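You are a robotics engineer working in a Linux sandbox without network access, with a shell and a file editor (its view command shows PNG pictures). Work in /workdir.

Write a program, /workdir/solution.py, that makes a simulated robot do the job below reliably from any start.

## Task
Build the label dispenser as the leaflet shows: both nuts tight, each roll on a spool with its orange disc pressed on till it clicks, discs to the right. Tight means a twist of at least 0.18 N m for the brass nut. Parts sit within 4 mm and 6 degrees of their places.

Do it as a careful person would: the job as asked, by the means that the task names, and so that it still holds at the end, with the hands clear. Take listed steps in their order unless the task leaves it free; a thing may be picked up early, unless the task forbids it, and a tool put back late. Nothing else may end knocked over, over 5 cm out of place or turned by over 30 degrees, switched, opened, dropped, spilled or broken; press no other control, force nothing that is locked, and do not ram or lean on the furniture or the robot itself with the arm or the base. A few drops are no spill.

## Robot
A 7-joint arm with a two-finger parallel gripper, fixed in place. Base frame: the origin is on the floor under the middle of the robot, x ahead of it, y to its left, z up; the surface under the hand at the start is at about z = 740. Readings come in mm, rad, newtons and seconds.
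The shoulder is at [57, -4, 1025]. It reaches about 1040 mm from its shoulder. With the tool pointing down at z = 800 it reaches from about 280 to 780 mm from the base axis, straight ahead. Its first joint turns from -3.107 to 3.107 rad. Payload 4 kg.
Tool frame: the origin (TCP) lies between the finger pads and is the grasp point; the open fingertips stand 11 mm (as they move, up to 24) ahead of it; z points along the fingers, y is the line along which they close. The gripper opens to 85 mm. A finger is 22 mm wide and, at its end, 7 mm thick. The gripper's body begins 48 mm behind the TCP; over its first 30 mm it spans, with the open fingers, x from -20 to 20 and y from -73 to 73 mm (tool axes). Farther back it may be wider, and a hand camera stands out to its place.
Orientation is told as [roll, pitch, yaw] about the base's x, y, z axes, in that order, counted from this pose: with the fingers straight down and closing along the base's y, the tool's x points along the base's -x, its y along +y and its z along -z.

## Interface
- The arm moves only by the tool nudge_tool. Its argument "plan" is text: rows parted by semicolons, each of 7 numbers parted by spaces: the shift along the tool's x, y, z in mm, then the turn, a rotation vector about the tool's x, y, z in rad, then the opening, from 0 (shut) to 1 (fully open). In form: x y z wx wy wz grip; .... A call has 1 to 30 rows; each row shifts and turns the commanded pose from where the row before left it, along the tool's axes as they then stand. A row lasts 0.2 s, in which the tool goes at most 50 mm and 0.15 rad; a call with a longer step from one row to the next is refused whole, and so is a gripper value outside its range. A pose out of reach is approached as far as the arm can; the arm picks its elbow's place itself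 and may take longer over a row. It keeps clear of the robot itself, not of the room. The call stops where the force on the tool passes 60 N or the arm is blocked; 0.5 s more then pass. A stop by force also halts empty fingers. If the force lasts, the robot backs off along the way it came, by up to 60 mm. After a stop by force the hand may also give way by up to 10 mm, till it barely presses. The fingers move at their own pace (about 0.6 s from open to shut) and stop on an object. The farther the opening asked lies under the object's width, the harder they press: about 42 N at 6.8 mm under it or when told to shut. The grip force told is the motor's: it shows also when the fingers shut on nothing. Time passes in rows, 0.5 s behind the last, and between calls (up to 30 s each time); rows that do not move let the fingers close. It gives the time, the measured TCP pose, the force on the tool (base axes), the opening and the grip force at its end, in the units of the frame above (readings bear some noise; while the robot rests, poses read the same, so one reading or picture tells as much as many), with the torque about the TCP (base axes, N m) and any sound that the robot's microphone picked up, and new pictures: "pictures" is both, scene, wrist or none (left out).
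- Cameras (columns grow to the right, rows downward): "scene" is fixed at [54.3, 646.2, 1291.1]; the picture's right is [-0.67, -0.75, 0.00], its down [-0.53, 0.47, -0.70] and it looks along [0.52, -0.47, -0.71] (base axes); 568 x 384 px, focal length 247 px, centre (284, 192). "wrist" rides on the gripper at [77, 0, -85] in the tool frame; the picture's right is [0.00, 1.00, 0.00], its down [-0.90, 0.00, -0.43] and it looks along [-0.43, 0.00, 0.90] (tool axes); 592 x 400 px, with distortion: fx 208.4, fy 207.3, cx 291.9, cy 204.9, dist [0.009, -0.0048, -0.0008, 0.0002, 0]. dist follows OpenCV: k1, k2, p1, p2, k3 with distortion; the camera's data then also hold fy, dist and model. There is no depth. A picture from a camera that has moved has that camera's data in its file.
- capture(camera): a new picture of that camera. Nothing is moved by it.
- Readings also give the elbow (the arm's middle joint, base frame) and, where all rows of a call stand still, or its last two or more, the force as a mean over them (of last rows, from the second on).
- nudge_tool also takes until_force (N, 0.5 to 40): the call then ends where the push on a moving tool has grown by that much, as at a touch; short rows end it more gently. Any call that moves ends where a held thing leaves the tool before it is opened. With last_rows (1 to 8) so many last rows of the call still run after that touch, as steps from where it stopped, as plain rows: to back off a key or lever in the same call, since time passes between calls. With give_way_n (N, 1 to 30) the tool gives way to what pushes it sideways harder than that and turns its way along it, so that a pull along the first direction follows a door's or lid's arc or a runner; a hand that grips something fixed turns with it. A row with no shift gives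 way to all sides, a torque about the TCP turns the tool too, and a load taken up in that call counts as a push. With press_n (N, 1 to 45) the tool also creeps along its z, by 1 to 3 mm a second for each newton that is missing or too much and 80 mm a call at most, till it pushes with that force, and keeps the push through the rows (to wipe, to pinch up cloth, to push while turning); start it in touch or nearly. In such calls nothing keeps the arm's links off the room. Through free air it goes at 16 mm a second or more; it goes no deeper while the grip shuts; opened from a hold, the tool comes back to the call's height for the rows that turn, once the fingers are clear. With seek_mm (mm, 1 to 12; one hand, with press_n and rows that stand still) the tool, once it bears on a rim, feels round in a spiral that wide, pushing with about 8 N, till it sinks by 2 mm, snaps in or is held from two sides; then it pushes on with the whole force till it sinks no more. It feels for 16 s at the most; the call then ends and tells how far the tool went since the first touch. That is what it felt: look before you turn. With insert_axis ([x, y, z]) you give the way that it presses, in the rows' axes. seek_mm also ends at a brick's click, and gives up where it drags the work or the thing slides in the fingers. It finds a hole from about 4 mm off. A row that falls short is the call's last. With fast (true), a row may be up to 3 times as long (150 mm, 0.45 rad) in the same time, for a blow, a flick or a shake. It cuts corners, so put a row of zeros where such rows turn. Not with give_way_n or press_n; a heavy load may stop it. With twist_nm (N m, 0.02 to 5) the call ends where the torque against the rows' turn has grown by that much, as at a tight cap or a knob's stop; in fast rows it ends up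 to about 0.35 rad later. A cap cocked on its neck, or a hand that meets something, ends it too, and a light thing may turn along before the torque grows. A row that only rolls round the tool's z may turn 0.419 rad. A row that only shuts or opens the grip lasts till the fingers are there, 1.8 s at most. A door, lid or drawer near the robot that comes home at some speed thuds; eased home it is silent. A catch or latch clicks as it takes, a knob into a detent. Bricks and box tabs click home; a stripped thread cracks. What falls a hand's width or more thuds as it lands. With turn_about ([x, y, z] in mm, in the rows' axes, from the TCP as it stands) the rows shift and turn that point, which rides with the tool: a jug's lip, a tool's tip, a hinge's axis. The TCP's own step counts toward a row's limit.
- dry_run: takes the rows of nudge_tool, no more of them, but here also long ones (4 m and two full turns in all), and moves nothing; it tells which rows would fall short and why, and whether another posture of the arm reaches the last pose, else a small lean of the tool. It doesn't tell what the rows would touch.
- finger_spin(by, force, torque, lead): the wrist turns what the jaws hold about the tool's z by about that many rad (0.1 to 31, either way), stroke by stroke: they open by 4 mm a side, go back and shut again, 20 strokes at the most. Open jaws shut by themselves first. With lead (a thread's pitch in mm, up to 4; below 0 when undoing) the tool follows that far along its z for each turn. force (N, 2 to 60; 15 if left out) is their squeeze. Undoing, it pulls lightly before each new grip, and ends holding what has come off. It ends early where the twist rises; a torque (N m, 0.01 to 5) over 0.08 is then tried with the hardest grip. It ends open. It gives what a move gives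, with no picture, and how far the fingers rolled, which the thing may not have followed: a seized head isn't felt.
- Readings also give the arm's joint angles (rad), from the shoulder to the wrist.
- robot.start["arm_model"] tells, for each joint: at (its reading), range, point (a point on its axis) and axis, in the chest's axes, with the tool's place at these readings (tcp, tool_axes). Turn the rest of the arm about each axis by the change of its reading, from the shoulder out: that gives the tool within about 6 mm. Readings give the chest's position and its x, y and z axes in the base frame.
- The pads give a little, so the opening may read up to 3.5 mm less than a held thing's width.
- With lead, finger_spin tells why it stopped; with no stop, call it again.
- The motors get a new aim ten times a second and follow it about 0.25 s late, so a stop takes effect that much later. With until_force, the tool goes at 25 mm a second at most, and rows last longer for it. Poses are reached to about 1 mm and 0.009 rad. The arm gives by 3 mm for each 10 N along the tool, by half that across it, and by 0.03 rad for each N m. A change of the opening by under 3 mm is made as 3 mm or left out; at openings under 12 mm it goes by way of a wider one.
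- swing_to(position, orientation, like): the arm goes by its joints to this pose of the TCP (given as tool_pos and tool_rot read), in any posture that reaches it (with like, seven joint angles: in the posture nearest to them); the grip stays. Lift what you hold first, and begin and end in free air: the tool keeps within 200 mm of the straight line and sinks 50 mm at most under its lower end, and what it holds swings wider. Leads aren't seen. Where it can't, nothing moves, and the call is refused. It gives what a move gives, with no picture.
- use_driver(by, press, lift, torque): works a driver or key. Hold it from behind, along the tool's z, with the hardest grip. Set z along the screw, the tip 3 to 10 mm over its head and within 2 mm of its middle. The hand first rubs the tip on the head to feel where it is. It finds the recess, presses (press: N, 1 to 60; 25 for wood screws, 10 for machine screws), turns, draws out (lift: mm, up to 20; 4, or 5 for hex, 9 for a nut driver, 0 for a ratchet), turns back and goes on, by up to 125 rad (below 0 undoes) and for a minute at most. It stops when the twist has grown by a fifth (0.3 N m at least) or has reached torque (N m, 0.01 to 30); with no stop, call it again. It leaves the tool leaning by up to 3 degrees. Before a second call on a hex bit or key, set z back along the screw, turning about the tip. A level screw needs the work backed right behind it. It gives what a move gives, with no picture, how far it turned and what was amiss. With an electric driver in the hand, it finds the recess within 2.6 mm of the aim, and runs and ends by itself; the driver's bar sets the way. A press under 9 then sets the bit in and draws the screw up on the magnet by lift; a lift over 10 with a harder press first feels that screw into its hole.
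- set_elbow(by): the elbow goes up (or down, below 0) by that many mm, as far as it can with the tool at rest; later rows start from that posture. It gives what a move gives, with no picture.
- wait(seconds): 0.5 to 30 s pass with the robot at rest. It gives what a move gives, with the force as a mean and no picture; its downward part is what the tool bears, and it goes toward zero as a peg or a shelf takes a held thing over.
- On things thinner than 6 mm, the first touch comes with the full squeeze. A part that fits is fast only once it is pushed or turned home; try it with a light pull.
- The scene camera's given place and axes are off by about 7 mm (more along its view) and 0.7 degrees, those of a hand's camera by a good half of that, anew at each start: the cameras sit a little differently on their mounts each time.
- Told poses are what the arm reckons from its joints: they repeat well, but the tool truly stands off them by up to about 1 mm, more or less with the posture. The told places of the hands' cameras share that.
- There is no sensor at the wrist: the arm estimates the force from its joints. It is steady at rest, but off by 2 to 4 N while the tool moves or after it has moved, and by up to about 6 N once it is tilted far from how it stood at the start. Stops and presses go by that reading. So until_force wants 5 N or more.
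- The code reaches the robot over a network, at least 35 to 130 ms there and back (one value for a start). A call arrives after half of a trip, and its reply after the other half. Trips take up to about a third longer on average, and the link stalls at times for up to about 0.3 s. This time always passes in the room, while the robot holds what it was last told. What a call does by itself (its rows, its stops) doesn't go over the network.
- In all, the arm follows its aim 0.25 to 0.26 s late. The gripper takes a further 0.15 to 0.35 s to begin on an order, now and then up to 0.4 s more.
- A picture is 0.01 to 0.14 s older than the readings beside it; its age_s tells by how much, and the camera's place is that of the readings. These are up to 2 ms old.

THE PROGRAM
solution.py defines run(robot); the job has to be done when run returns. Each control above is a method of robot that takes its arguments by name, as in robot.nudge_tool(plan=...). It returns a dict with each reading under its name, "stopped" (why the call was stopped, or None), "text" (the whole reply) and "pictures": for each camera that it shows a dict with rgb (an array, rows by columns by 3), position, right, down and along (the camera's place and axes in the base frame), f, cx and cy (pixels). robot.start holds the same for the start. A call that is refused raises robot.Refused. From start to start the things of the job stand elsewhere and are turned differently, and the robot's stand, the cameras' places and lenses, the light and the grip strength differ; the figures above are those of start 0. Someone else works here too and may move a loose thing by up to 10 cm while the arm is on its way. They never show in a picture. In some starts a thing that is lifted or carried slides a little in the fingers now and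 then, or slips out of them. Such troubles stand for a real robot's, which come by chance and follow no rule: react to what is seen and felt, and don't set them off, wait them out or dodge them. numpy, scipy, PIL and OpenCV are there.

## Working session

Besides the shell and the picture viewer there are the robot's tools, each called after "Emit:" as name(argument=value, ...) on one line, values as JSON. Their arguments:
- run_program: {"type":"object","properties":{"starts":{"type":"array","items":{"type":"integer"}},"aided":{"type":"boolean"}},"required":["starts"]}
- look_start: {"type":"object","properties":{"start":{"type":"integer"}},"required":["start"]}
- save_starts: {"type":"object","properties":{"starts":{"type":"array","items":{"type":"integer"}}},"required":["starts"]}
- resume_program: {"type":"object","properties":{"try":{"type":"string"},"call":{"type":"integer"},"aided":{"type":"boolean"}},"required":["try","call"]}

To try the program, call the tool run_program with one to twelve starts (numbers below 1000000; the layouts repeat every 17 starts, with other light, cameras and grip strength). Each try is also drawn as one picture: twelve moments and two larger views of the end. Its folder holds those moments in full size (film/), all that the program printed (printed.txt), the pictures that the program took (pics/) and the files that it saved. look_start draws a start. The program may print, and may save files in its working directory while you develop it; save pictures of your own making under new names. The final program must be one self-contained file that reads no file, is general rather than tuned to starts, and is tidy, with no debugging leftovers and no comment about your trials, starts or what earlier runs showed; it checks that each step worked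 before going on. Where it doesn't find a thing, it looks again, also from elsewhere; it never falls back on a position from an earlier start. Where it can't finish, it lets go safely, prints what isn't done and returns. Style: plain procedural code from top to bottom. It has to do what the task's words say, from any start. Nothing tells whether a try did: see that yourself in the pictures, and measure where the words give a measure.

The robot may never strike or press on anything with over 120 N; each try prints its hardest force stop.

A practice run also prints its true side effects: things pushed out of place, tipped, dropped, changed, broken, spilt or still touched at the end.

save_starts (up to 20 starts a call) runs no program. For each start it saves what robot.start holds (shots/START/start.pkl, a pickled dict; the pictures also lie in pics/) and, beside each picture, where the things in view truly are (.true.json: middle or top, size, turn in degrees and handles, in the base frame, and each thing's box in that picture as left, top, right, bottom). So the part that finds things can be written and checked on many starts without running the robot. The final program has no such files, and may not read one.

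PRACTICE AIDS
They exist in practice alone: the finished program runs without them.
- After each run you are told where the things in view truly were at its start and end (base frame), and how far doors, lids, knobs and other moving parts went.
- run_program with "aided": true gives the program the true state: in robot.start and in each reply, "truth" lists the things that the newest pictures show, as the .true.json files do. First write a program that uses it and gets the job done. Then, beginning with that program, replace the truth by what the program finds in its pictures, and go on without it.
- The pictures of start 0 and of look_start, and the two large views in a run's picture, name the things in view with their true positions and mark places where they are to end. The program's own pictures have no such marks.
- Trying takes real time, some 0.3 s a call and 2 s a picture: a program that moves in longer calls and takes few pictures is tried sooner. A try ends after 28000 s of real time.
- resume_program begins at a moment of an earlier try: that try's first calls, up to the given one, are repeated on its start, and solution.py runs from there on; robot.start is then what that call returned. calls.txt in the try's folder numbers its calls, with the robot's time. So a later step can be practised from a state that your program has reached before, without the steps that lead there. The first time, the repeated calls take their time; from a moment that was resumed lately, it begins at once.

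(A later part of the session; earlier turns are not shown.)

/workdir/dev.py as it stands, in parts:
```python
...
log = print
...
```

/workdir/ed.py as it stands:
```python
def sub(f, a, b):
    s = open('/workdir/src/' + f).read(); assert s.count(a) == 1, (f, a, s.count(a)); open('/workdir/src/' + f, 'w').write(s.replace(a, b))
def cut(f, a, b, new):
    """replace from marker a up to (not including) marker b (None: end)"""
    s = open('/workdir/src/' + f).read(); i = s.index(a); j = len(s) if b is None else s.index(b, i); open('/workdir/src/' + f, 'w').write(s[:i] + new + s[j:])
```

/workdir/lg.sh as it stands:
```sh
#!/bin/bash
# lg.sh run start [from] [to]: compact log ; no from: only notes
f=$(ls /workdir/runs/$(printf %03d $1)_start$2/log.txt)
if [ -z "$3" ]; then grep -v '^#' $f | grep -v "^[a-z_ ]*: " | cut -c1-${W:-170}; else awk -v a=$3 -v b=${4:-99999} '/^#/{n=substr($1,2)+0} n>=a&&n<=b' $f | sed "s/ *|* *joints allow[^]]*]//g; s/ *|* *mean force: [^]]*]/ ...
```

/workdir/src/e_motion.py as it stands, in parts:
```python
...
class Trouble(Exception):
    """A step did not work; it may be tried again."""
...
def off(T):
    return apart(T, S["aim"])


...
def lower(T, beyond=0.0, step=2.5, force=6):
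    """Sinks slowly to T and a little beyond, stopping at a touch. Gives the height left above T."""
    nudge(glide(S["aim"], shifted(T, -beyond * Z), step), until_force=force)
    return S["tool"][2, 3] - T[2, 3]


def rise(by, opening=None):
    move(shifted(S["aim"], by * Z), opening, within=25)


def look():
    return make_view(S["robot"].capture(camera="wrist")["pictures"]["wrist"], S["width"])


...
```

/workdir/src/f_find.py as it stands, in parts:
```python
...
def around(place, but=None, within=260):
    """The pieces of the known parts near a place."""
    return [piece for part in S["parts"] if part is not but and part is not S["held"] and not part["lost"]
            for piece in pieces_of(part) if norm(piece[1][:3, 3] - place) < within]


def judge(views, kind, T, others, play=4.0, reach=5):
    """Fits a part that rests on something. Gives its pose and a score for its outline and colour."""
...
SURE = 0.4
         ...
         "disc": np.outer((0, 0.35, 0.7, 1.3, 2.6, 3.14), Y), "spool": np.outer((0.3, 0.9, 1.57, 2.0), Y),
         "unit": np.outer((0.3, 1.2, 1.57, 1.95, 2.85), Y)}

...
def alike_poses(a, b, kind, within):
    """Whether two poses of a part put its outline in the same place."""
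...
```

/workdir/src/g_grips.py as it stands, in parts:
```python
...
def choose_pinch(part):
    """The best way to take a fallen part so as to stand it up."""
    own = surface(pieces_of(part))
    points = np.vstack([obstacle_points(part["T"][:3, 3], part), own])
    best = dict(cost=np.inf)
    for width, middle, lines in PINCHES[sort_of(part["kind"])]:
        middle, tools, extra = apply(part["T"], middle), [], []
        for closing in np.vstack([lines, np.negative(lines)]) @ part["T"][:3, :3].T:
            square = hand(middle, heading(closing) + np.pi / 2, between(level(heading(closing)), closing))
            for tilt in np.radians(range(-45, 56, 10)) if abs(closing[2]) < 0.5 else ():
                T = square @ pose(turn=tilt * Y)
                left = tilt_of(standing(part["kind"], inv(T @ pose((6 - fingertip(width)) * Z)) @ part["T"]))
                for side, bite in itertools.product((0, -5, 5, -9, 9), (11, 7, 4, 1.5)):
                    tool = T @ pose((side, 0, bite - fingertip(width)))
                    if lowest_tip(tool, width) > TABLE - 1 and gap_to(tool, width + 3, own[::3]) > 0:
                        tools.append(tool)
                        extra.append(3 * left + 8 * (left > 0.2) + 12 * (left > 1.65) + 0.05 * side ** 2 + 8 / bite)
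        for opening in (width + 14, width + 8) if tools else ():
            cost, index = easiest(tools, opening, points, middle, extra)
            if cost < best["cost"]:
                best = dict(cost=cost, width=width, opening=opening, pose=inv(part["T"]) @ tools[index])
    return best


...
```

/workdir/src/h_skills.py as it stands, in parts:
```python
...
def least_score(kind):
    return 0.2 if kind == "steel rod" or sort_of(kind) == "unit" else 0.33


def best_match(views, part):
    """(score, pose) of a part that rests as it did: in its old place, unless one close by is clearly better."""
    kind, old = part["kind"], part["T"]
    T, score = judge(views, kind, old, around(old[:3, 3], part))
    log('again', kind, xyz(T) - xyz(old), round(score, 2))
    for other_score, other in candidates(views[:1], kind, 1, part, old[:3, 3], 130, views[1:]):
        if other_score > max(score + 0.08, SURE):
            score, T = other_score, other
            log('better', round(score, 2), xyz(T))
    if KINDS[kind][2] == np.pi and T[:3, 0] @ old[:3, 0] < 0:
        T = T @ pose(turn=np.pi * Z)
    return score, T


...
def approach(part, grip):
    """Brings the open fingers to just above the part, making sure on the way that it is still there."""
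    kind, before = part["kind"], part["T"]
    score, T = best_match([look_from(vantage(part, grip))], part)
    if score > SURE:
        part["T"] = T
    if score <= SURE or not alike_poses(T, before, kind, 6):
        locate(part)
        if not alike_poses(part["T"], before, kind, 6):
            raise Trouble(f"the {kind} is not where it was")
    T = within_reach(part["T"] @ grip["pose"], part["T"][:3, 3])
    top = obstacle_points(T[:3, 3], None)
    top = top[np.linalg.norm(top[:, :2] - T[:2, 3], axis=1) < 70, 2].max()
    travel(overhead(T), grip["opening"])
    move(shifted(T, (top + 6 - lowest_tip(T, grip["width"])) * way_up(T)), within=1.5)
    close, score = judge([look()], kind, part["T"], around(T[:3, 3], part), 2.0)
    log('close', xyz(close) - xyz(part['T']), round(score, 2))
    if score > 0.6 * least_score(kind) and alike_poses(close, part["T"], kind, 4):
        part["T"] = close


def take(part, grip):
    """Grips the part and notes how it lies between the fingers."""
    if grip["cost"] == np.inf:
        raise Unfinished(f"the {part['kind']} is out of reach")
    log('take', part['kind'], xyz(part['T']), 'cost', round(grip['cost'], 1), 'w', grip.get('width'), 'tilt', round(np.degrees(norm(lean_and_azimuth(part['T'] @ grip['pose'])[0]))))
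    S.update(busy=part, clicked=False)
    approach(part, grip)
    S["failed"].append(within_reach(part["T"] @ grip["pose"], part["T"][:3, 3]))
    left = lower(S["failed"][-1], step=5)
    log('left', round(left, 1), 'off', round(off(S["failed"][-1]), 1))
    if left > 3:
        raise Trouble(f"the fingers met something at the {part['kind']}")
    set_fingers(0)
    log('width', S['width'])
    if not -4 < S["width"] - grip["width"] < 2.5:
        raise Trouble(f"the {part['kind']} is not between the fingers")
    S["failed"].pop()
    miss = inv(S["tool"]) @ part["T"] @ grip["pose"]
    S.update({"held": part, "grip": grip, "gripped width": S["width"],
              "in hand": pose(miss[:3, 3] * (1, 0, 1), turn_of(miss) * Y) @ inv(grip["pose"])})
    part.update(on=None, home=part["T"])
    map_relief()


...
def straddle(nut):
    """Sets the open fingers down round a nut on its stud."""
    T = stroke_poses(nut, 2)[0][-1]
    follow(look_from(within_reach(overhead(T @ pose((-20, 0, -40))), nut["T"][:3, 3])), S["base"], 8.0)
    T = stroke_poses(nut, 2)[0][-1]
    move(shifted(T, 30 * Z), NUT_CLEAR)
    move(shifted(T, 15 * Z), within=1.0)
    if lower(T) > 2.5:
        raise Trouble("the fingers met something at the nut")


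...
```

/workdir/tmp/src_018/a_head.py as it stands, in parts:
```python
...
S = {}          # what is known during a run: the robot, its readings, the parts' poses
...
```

```bash
cd /workdir; ./lg.sh 20 36 | grep -v "^DONE\|^follow\|^again base\|^again holder\|check steel\|hint\|^found\|^stroke\|^twists" | cut -c1-150 | awk '/take bar/{f=1} f' | head -150
```

```text
take bar [473.   308.5  740.   140.57] cost 8.5 w 20.0 tilt 20
again bar [-0.35  0.07  0.   -0.02] 0.91
close [ 0.35  0.24  0.   -0.01] 0.7
left -0.1 off 0.4
width 20.0
FORCED DROP bar 13 of 28 base frame [ 92. -62. 125.] low 73
TROUBLE the bar slipped out of the fingers
  check red roll 0.0 [0. 0. 0. 0.] True
  check blue roll 0.0 [0. 0. 0. 0.] True
  check bar 0.07 [ 1.12 -1.48  0.   -0.23] True
locate red roll 0.85 [ 0.44  0.13 -0.14] 0
located red roll 0.85 [810.25  94.98 759.91] 0 0 loose
TRUTH [(811, 95, 760, -53, 0), (869, 269, 760, -58, 0), (685, -13, 760, -104, 0)]
locate blue roll 0.83 [-0.25  0.26 -0.29] 0
located blue roll 0.83 [683.79 -12.91 759.76] 0 0 loose
TRUTH [(811, 95, 760, -53, 0), (869, 269, 760, -58, 0), (685, -13, 760, -104, 0)]
locate steel rod 0.46 [-0.16  0.63 -0.66] 0
located steel rod 0.46 [394.6  280.07 756.26] 137 0 loose
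TRUTH [(395, 281, 757, 47, 90), (365, 248, 757, 47, 90)]
locate bar 0.0 [-0.58 -0.2  -0.99] 5
located bar 0.78 [499.05 345.38 760.81] 11 88 loose
TRUTH [(488, 344, 762, 11, 87)]
take bar [497.93 351.12 760.57  10.84] cost 16.1 w 11.7 tilt 6
again bar [ 0.15 -0.02  0.    0.02] 0.83
close [1.   0.37 0.   0.01] 0.87
left 0.4 off 0.2
width 12.0
free spot 10.7 [565.67 311.16 765.73  68.99] tilt 50
locate bar 0.42 [-8.75 -9.08  1.6 ] 13
located bar 0.73 [575.17 294.47 750.01] 71 99 loose
TRUTH [(577, 294, 750, 71, 90)]
take bar [569.72 296.39 750.88  70.66] cost 14.6 w 11.7 tilt 10
again bar [0.2  0.39 0.   0.02] 0.91
close [ 0.04 -0.2   0.    0.04] 0.77
left -0.2 off 0.2
width 12.0
free spot 11.9 [487.76 326.12 757.49 153.26] tilt 50
locate bar 0.51 [-1.1   3.1   1.58] 30
located bar 0.51 [490.49 326.72 759.8 ] 152 20 loose
TRUTH [(488, 326, 746, 152, 0)]
take bar [489.55 324.92 754.31 152.17] cost 5.4 w 20.0 tilt 21
again bar [-1.11 -0.32  0.   -0.04] 0.38
better 0.67 [487.83 325.35 740.   152.12]
locate bar 0.8 [-0.6  -0.38 -0.15] 3
located bar 0.8 [488.43 325.17 745.7 ] 152 3 loose
TRUTH [(488, 326, 746, 152, 0)]
TROUBLE the bar is not where it was
  check red roll 0.0 [0. 0. 0. 0.] True
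  check blue roll 0.0 [0. 0. 0. 0.] True
  check bar 0.73 [-0.22 -0.2   0.    0.04] True
locate red roll 0.85 [-0.09  0.08 -0.4 ] 0
located red roll 0.85 [810.07  95.21 759.65] 0 0 loose
TRUTH [(811, 95, 760, -53, 0), (869, 269, 760, -58, 0), (685, -13, 760, -104, 0)]
locate blue roll 0.79 [ 0.21 -0.13 -0.3 ] 0
located blue roll 0.79 [684.11 -12.92 759.74] 0 0 loose
TRUTH [(811, 95, 760, -53, 0), (869, 269, 760, -58, 0), (685, -13, 760, -104, 0)]
locate bar 0.81 [ 0.28 -0.1  -0.22] 2
located bar 0.81 [488.12 325.16 745.63] 152 2 loose
TRUTH [(488, 326, 746, 152, 0)]
take bar [488.12 325.16 740.   152.12] cost 8.0 w 20.0 tilt 20
again bar [-0.26  0.11  0.   -0.08] 0.91
close [ 0.5  -0.14  0.    0.01] 0.73
left -0.6 off 0.4
width 20.0
   in hand bar [-0.59  0.5 ] 0.91 | [-0.93  0.49  3.94] 1.0 0.91 px 0.4
seated 12.35
pushed 10.75
sought 1.35 [0.53 0.05]
confirm bar [-0.07 -0.73 -0.57] 0.87 | [ 0.18 -0.69 -0.07] [0.33 0.34 0.3 ] 0.84
take nut [198.51 487.91 740.     0.  ] cost 1.7 w 29.4 tilt 20
again nut [0.25 0.46 0.   0.  ] 0.83
close [-0.08 -0.06  0.    0.  ] 0.62
left -0.1 off 0.2
width 29.2
FORCED DROP nut 7 of 15 base frame [-196.  -77.   53.] low 45
TROUBLE the nut slipped out of the fingers
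  check red roll 0.0 [0. 0. 0. 0.] True
  check blue roll 0.0 [0. 0. 0. 0.] True
  check nut 0.0 [-0.07 -1.41  0.    0.  ] True
locate red roll 0.84 [-0.04 -0.19 -0.45] 0
located red roll 0.84 [810.03  95.12 759.6 ] 0 0 loose
TRUTH [(811, 95, 760, -53, 0), (869, 269, 760, -58, 0), (685, -13, 760, -104, 0)]
locate blue roll 0.85 [-0.21 -0.03 -0.07] 1
located blue roll 0.85 [684.08 -12.85 759.98] 0 1 loose
TRUTH [(811, 95, 760, -53, 0), (869, 269, 760, -58, 0), (685, -13, 760, -104, 0)]
locate nut 0.0 [-2.25 -6.63  7.35] 11
located nut 0.56 [216.26 581.78 746.97] 180 177 loose
TRUTH [(216, 582, 747, -55, 180), (204, 391, 747, 147, 0)]
take nut [216.42 581.37 754.35 179.88] cost 24.0 w 29.4 tilt 35
again nut [  -0.15   -0.39    0.   -359.71] 0.49
close [-0.89  0.57  0.    0.11] 0.24
left -0.7 off 0.3
width 29.6
free spot 5.0 [ 562.86  291.95  753.48 -102.87] tilt 88
locate nut 0.52 [3.54 2.3  1.29] 2
located nut 0.52 [570.72 288.77 755.05] -105 90 loose
TRUTH [(571, 289, 755, -104, 90), (204, 391, 747, 147, 0)]
take nut [ 563.56  290.64  755.12 -104.69] cost 2.9 w 29.4 tilt 25
again nut [ 0.12 -0.24  0.    0.52] 0.63
close [0.26 0.27 0.   0.53] 0.46
left 0.6 off 0.3
width 29.2
free spot 2.4 [569.3  290.22 740.84 -60.13] tilt 5
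locate nut 0.66 [-0.85  0.58 -5.49] 5
located nut 0.66 [569.27 291.7  747.56] -60 3 loose
TRUTH [(570, 292, 747, 167, 0), (204, 391, 747, 147, 0)]
take nut [203.91 390.5  740.     0.  ] cost 1.4 w 29.4 tilt 14
again nut [0.08 0.04 0.   0.  ] 0.66
close [0.08 0.05 0.   0.  ] 0.62
left 0.2 off 0.2
width 30.0
FORCED DROP nut 9 of 18 base frame [-160. -111.   54.] low 46
TROUBLE the nut slipped out of the fingers
  check red roll 0.0 [0. 0. 0. 0.] True
  check blue roll 0.0 [0. 0. 0. 0.] True
  check disc 0.15 [-4.07  0.98  0.    0.  ] True
  check nut 0.0 [-2.05 -0.49  0.    0.  ] True
locate red roll 0.83 [-0.19 -0.54 -0.93] 0
located red roll 0.83 [809.89  94.71 759.12] 0 0 loose
TRUTH [(811, 95, 760, -53, 0), (869, 269, 760, -58, 0), (685, -13, 760, -104, 0)]
locate blue roll 0.84 [-0.28 -0.41 -0.51] 1
located blue roll 0.84 [683.94 -13.14 759.54] 0 1 loose
TRUTH [(811, 95, 760, -53, 0), (869, 269, 760, -58, 0), (685, -13, 760, -104, 0)]
locate disc 0.68 [ 6.62 10.73  5.84] 35
located disc 0.68 [253.83 554.73 752.73] -5 35 loose
TRUTH []
locate nut 0.0 [-6.07  5.61  1.59] 3
located nut 0.71 [233.43 527.91 750.75] -147 36 loose
TRUTH [(570, 292, 747, 167, 0), (233, 529, 751, 127, 35)]
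take nut [ 236.57  531.    744.8  -146.97] cost 5.5 w 29.4 tilt 15
again nut [0.18 0.17 0.   1.14] 0.5
close [ 0.75 -0.75  0.    1.28] 0.05
left -0.2 off 0.3
width 29.6
free spot 3.1 [230.77 429.99 740.88 164.93] tilt 6
locate nut 0.69 [-0.13 -0.87 -1.86] 7
located nut 0.69 [230.74 430.07 747.55] 165 3 loose
TRUTH [(570, 292, 747, 167, 0), (231, 430, 747, 73, 0)]
take nut [230.79 430.05 740.   164.88] cost 1.3 w 29.4 tilt 14
again nut [ 0.22 -0.55  0.    0.  ] 0.78
close [-0.22  0.    0.    0.  ] 0.6
left 0.1 off 0.3
width 30.0
DROP nut [230.6  469.57 763.07 159.16]
TROUBLE the nut slipped out of the fingers
  check red roll 0.0 [0. 0. 0. 0.] True
  check blue roll 0.0 [0. 0. 0. 0.] True
  check disc 0.11 [-0.21  4.22  0.   -0.81] True
  check nut 0.0 [-1.79  1.72  0.    0.  ] True
locate red roll 0.84 [ 0.23  0.22 -0.8 ] 0
```

```bash
cd /workdir; cat ed.py; cat t25.py | head -40; for k in plate bar nut "rubber rod" "steel rod" spool roll disc unit; do echo -n "$k: "; cat runs/01[6-9]_*/log.txt runs/020_*/log.txt | awk -v k="$k" '/^take /{t=($0 ~ k)} /^close/&&t{print $NF}' | sort -n | head -8 | tr '\n' ' '; echo; done
```

```text
def sub(f, a, b):
    s = open('/workdir/src/' + f).read(); assert s.count(a) == 1, (f, a, s.count(a)); open('/workdir/src/' + f, 'w').write(s.replace(a, b))
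def cut(f, a, b, new):
    """replace from marker a up to (not including) marker b (None: end)"""
    s = open('/workdir/src/' + f).read(); i = s.index(a); j = len(s) if b is None else s.index(b, i); open('/workdir/src/' + f, 'w').write(s[:i] + new + s[j:])
from dev import *
sh = shots(17, 24)
st = [s for s in sh if s['state'].get('ground') is not None][0]['state']; S.update(st); S['failed'] = []
for p in S['parts']: p.update(lost=False, strayed=False, fixed=False)
map_ground(); B = S['base']['T']
ims = []
def rest(kind, turn, yaw, xy, lift=0):
    T = pose(turn=yaw*Z) @ pose(turn=turn)
    T[:3, 3] = *(np.array(xy) - middle_of(kind, T)[:2]), TABLE + lift - points_of(kind, T)[:, 2].min(); return T
for kind, turn, yaw, xy, lift in (('plate', 1.571*Y, 0.3, (549, 0), 18), ('plate', -1.571*Y, 1.3, (549, 0), 18), ('plate', 1.571*Y, 0.1, (680, 230), 0), ('plate', 1.1*Y, -1.57, (549, 30), 18), ('nut', 3.14*Y, 0, (340, -90), 0), ('nut', 1.571*Y, 1, (340, -90), 0),
     ('disc', 3.14*Y, 0, (450, -100), 0), ('red roll', 1.571*Y, 2, (480, 0), 18), ('spool', 1.9*Y, 2, (549, 0), 18), ('bar', 1.571*X, 1.4, (549, 0), 18)):
    S['held'] = None; part = parts(kind)[0]; old = part['T']; part['T'] = rest(kind, turn, yaw, xy, lift)
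    t = time.time(); g = choose_pinch(part); t1 = time.time() - t
    if g['cost'] == np.inf: print(kind, 'none'); continue
    T = part['T'] @ g['pose']
    print(kind, turn, 'cost', round(g['cost'], 1), g['width'], g['opening'], 'tilt', round(np.degrees(np.arcsin(T[2, 0]))), 'tip-centre', (inv(T) @ np.r_[middle_of(kind, part['T']), 1])[:3], 'sec', round(t1, 1), end=' ')
    S.update({'held': part, 'tool': T, 'in hand': inv(g['pose']), 'width': g['width']}); map_relief(); t = time.time()
    H = free_spot(); E = H @ g['pose']; print('      end tilt', round(np.degrees(np.arcsin(E[2, 0]))), 'finger z', round(min(apply(E, corners(*b))[:, 2].min() for b in hand_boxes(g['width'])) - TABLE, 1), 'sec', round(time.time() - t, 1))
    part['T'] = old
    free = np.uint8(np.maximum(S["table"], S["ground"]) < 20); free[cells(surface(around(S["tool"][:3, 3], within=2000)))] = 0
    im = cv2.cvtColor(free*200, cv2.COLOR_GRAY2BGR); im[cells(apply(E, S['load']))] = (255, 100, 0); im[cells(points_of(kind, H))] = (0, 0, 255)
    print('      strain', round(arm_strain(E), 1), 'expo', round(exposure(E)), 'room', round(room(shifted(E, 8*Z), g['width'] + 12, obstacle_points(H[:3, 3], None)), 1))
    ims.append(label(cv2.resize(im[170:350, 280:430], None, fx=1.7, fy=1.7, interpolation=0), kind))
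out(ims, 5)
plate: 0.24 0.28 0.43 0.47 0.48 0.49 0.5 0.53 
bar: 0.28 0.7 0.73 0.77 0.78 0.8 0.82 0.85 
nut: 0.0 0.0 0.05 0.11 0.24 0.34 0.37 0.46 
rubber rod: 0.36 0.39 0.43 0.44 0.45 0.47 0.57 0.57 
steel rod: 0.31 0.33 0.34 0.34 0.35 0.37 0.38 0.42 
spool: 0.46 0.49 0.54 0.59 0.68 0.87 
roll: 0.55 0.56 0.63 0.64 0.65 0.66 0.67 0.69 
disc: 0.35 0.45 0.48 0.49 0.5 0.51 0.52 0.52 
unit: 0.18 0.32 0.39 0.4 0.45 0.46 0.47 0.48 
```

```bash
cd /workdir; cp -r src tmp/src_020b; cat > e2.py <<'E'
from ed import *
sub('h_skills.py', 'def best_match(views, part):', 'def best_match(views, part, play=4.0):')
sub('h_skills.py', 'T, score = judge(views, kind, old, around(old[:3, 3], part))\n    log(\'again\'', 'T, score = judge(views, kind, old, around(old[:3, 3], part), play)\n    log(\'again\'')
cut('h_skills.py', '    close, score = judge([look()]', '\n\ndef take', '''    score, T = best_match([look()], part, 2.0)
    if score > SURE and not alike_poses(T, part["T"], kind, 12):
        raise Trouble(f"the {kind} has been moved")
    if score > 0.6 * least_score(kind) and alike_poses(T, part["T"], kind, 4):
        part["T"] = T
''')
sub('h_skills.py', '''    left = lower(S["failed"][-1], step=5)
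    log('left', round(left, 1), 'off', round(off(S["failed"][-1]), 1))
    if left > 3:
''', '''    if not reaches(S["failed"][-1], 5):
''')
sub('h_skills.py', '''    if lower(T) > 2.5:
        raise Trouble("the fingers met''', '''    if not reaches(T, 2.5):
        raise Trouble("the fingers met''')
sub('e_motion.py', '''def rise(by''', '''def reaches(T, step):
    """Lowers the open fingers to T. The force is only an estimate, so a touch counts once it is felt twice."""
    return any(lower(T, step=step) < 3 for _ in range(2))


def rise(by''')
sub('f_find.py', '"unit": np.outer((0.3, 1.2, 1.57, 1.95, 2.85), Y)', '"unit": np.outer((0.3, 0.75, 1.2, 1.57, 1.95, 2.4, 2.85), Y)')
E
python e2.py; python t25.py 2>&1 | grep -v "strain" | cut -c1-200; sed -i 's/12 \* (left > 1.65)/12 * (left > 1.5)/' src/g_grips.py; ./mk.sh;  python t25.py 2>&1 | grep -v "strain" | cut -c1-200; cat dev.py | head -20
```

```text
plate [0.   1.57 0.  ] cost 5.8 64.5 78.5 tilt -5 tip-centre [-14.45   7.39  14.68] sec 0.6 free spot 6.5 [545.13  31.3  759.22 -15.  ] tilt 10
      end tilt 72 finger z 24.5 sec 2.0
plate [-0.   -1.57 -0.  ] cost 6.1 64.5 78.5 tilt -15 tip-centre [-14.01  -7.39  17.17] sec 1.1 free spot 5.9 [ 547.81  -31.27  758.61 -150.  ] tilt 5
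      end tilt 68 finger z 33.3 sec 1.7
plate [0.   1.57 0.  ] cost 18.1 64.5 78.5 tilt -5 tip-centre [-14.45   7.39  11.68] sec 0.3 free spot 3.1 [ 521.     10.    765.01 -180.  ] tilt 90
      end tilt -5 finger z 17.1 sec 1.7
plate [0.  1.1 0. ] cost 4.1 64.5 78.5 tilt -35 tip-centre [-6.9   7.39 23.18] sec 1.0 free spot 1.9 [548.29  10.   758.41   0.  ] tilt 3
      end tilt 25 finger z 42.6 sec 0.8
nut [0.   3.14 0.  ] cost 20.8 29.4 43.4 tilt -35 tip-centre [ 3.76  0.02 19.96] sec 2.6 free spot 13.9 [335.2  284.77 753.25  53.72] tilt 85
      end tilt 60 finger z -0.5 sec 5.0
nut [0.   1.57 0.  ] cost 16.5 14.8 28.8 tilt -5 tip-centre [-5.   -0.   12.94] sec 8.1 free spot 8.1 [ 362.6  -250.    753.65  -90.  ] tilt 90
      end tilt 0 finger z 2.6 sec 2.3
disc [0.   3.14 0.  ] cost 24.4 57.0 71.0 tilt -25 tip-centre [ 6.12  0.   11.52] sec 2.2 free spot 8.6 [ 334.2  -182.73  768.38 -120.  ] tilt 90
      end tilt 65 finger z 9.6 sec 3.7
red roll [0.   1.57 0.  ] cost 3.4 51.6 65.6 tilt -25 tip-centre [0.05 0.   9.23] sec 4.7 free spot 27.7 [ 448.31 -309.55  742.27  -15.  ] tilt 5
      end tilt 60 finger z 7.2 sec 3.9
spool [0.  1.9 0. ] cost 6.1 24.4 38.4 tilt -35 tip-centre [-1.64 -0.   15.53] sec 2.8 free spot 31.2 [ 369.43 -247.89  740.27  -75.  ] tilt 4
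      end tilt 70 finger z 14.3 sec 2.2
bar [1.57 0.   0.  ] cost 15.0 11.7 25.7 tilt -5 tip-centre [-0.   -0.15 19.96] sec 2.4 free spot 9.2 [414.48  10.   757.38 -86.78] tilt 50
      end tilt 0 finger z 9.6 sec 1.6
1825 solution.py
plate [0.   1.57 0.  ] cost 5.8 64.5 78.5 tilt -5 tip-centre [-14.45   7.39  14.68] sec 0.7 free spot 6.5 [545.13  31.3  759.22 -15.  ] tilt 10
      end tilt 72 finger z 24.5 sec 2.1
plate [-0.   -1.57 -0.  ] cost 6.1 64.5 78.5 tilt -15 tip-centre [-14.01  -7.39  17.17] sec 1.2 free spot 5.9 [ 547.81  -31.27  758.61 -150.  ] tilt 5
      end tilt 68 finger z 33.3 sec 1.7
plate [0.   1.57 0.  ] cost 18.1 64.5 78.5 tilt -5 tip-centre [-14.45   7.39  11.68] sec 0.3 free spot 3.1 [ 521.     10.    765.01 -180.  ] tilt 90
      end tilt -5 finger z 17.1 sec 1.7
plate [0.  1.1 0. ] cost 4.1 64.5 78.5 tilt -35 tip-centre [-6.9   7.39 23.18] sec 1.0 free spot 1.9 [548.29  10.   758.41   0.  ] tilt 3
      end tilt 25 finger z 42.6 sec 0.8
nut [0.   3.14 0.  ] cost 20.8 29.4 43.4 tilt -35 tip-centre [ 3.76  0.02 19.96] sec 2.4 free spot 13.9 [335.2  284.77 753.25  53.72] tilt 85
      end tilt 60 finger z -0.5 sec 4.9
nut [0.   1.57 0.  ] cost 16.8 29.4 37.4 tilt -21 tip-centre [ 7.11  0.02 22.58] sec 7.9 free spot 12.7 [330.64 288.84 741.54  89.62] tilt 10
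      end tilt 55 finger z -6.3 sec 5.7
disc [0.   3.14 0.  ] cost 24.4 57.0 71.0 tilt -25 tip-centre [ 6.12  0.   11.52] sec 2.2 free spot 8.6 [ 334.2  -182.73  768.38 -120.  ] tilt 90
      end tilt 65 finger z 9.6 sec 3.7
red roll [0.   1.57 0.  ] cost 3.4 51.6 65.6 tilt -25 tip-centre [0.05 0.   9.23] sec 4.8 free spot 27.7 [ 448.31 -309.55  742.27  -15.  ] tilt 5
      end tilt 60 finger z 7.2 sec 3.9
spool [0.  1.9 0. ] cost 6.1 24.4 38.4 tilt -35 tip-centre [-1.64 -0.   15.53] sec 2.6 free spot 31.2 [ 369.43 -247.89  740.27  -75.  ] tilt 4
      end tilt 70 finger z 14.3 sec 2.1
bar [1.57 0.   0.  ] cost 15.0 11.7 25.7 tilt -5 tip-centre [-0.   -0.15 19.96] sec 2.3 free spot 9.2 [414.48  10.   757.38 -86.78] tilt 50
      end tilt 0 finger z 9.6 sec 1.5
import glob, pickle, os
for _f in sorted(glob.glob('/workdir/src/[a-y]_*.py')): exec(compile(open(_f).read(), _f, 'exec'))
np.set_printoptions(suppress=True, precision=2, linewidth=170)
def load(run): return pickle.load(open(glob.glob(f'/workdir/runs/{run}*/shots.pkl')[0], 'rb'))
def over(view, model, T, sc=3, crop=None, others=(), gamma=0.7):
    im = cv2.resize((255*(view['rgb'][:, :, ::-1]/255.)**gamma).astype('uint8'), None, fx=sc, fy=sc, interpolation=cv2.INTER_CUBIC)
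    e = outline(placed(model, T), camera(view)[:3, 3], others); a = project(view, e[:, :3]); fr = sample(view['free'], a) > 0.9 if len(a) else []
    b = project(view, e[:, :3] + e[:, 3:]*0.3) - a; b /= np.linalg.norm(b, axis=1, keepdims=True) + 1e-9; a = (a + 0.5)*sc - 0.5
    for q, t, f in zip(a, b, fr):
        if abs(q).max() < 5000: cv2.line(im, tuple(np.int32(np.round((q - t*1.5)*16))), tuple(np.int32(np.round((q + t*1.5)*16))), (0, 0, 255) if f else (255, 0, 0), 1, cv2.LINE_AA, 4)
    if crop and len(a):
        w, h = crop if isinstance(crop, tuple) else (crop, crop); half = np.array([w, h])//2
        c = np.clip(np.median(a, 0).astype(int), half, np.array(im.shape[1::-1]) - half); im = im[c[1]-half[1]:c[1]+half[1], c[0]-half[0]:c[0]+half[0]]
    return im.copy()
def label(im, t): cv2.putText(im, str(t), (3, 14), 0, 0.45, (0, 255, 255), 1); return im
def out(ims, cols, f='/workdir/tmp/a.png'):
    h = max(i.shape[0] for i in ims); w = max(i.shape[1] for i in ims)
    ims = [cv2.copyMakeBorder(i, 0, h-i.shape[0], 0, w-i.shape[1], cv2.BORDER_CONSTANT) for i in ims]
    while len(ims) % cols: ims.append(np.zeros_like(ims[0]))
    cv2.imwrite(f, np.vstack([np.hstack(ims[i:i+cols]) for i in range(0, len(ims), cols)]))
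```

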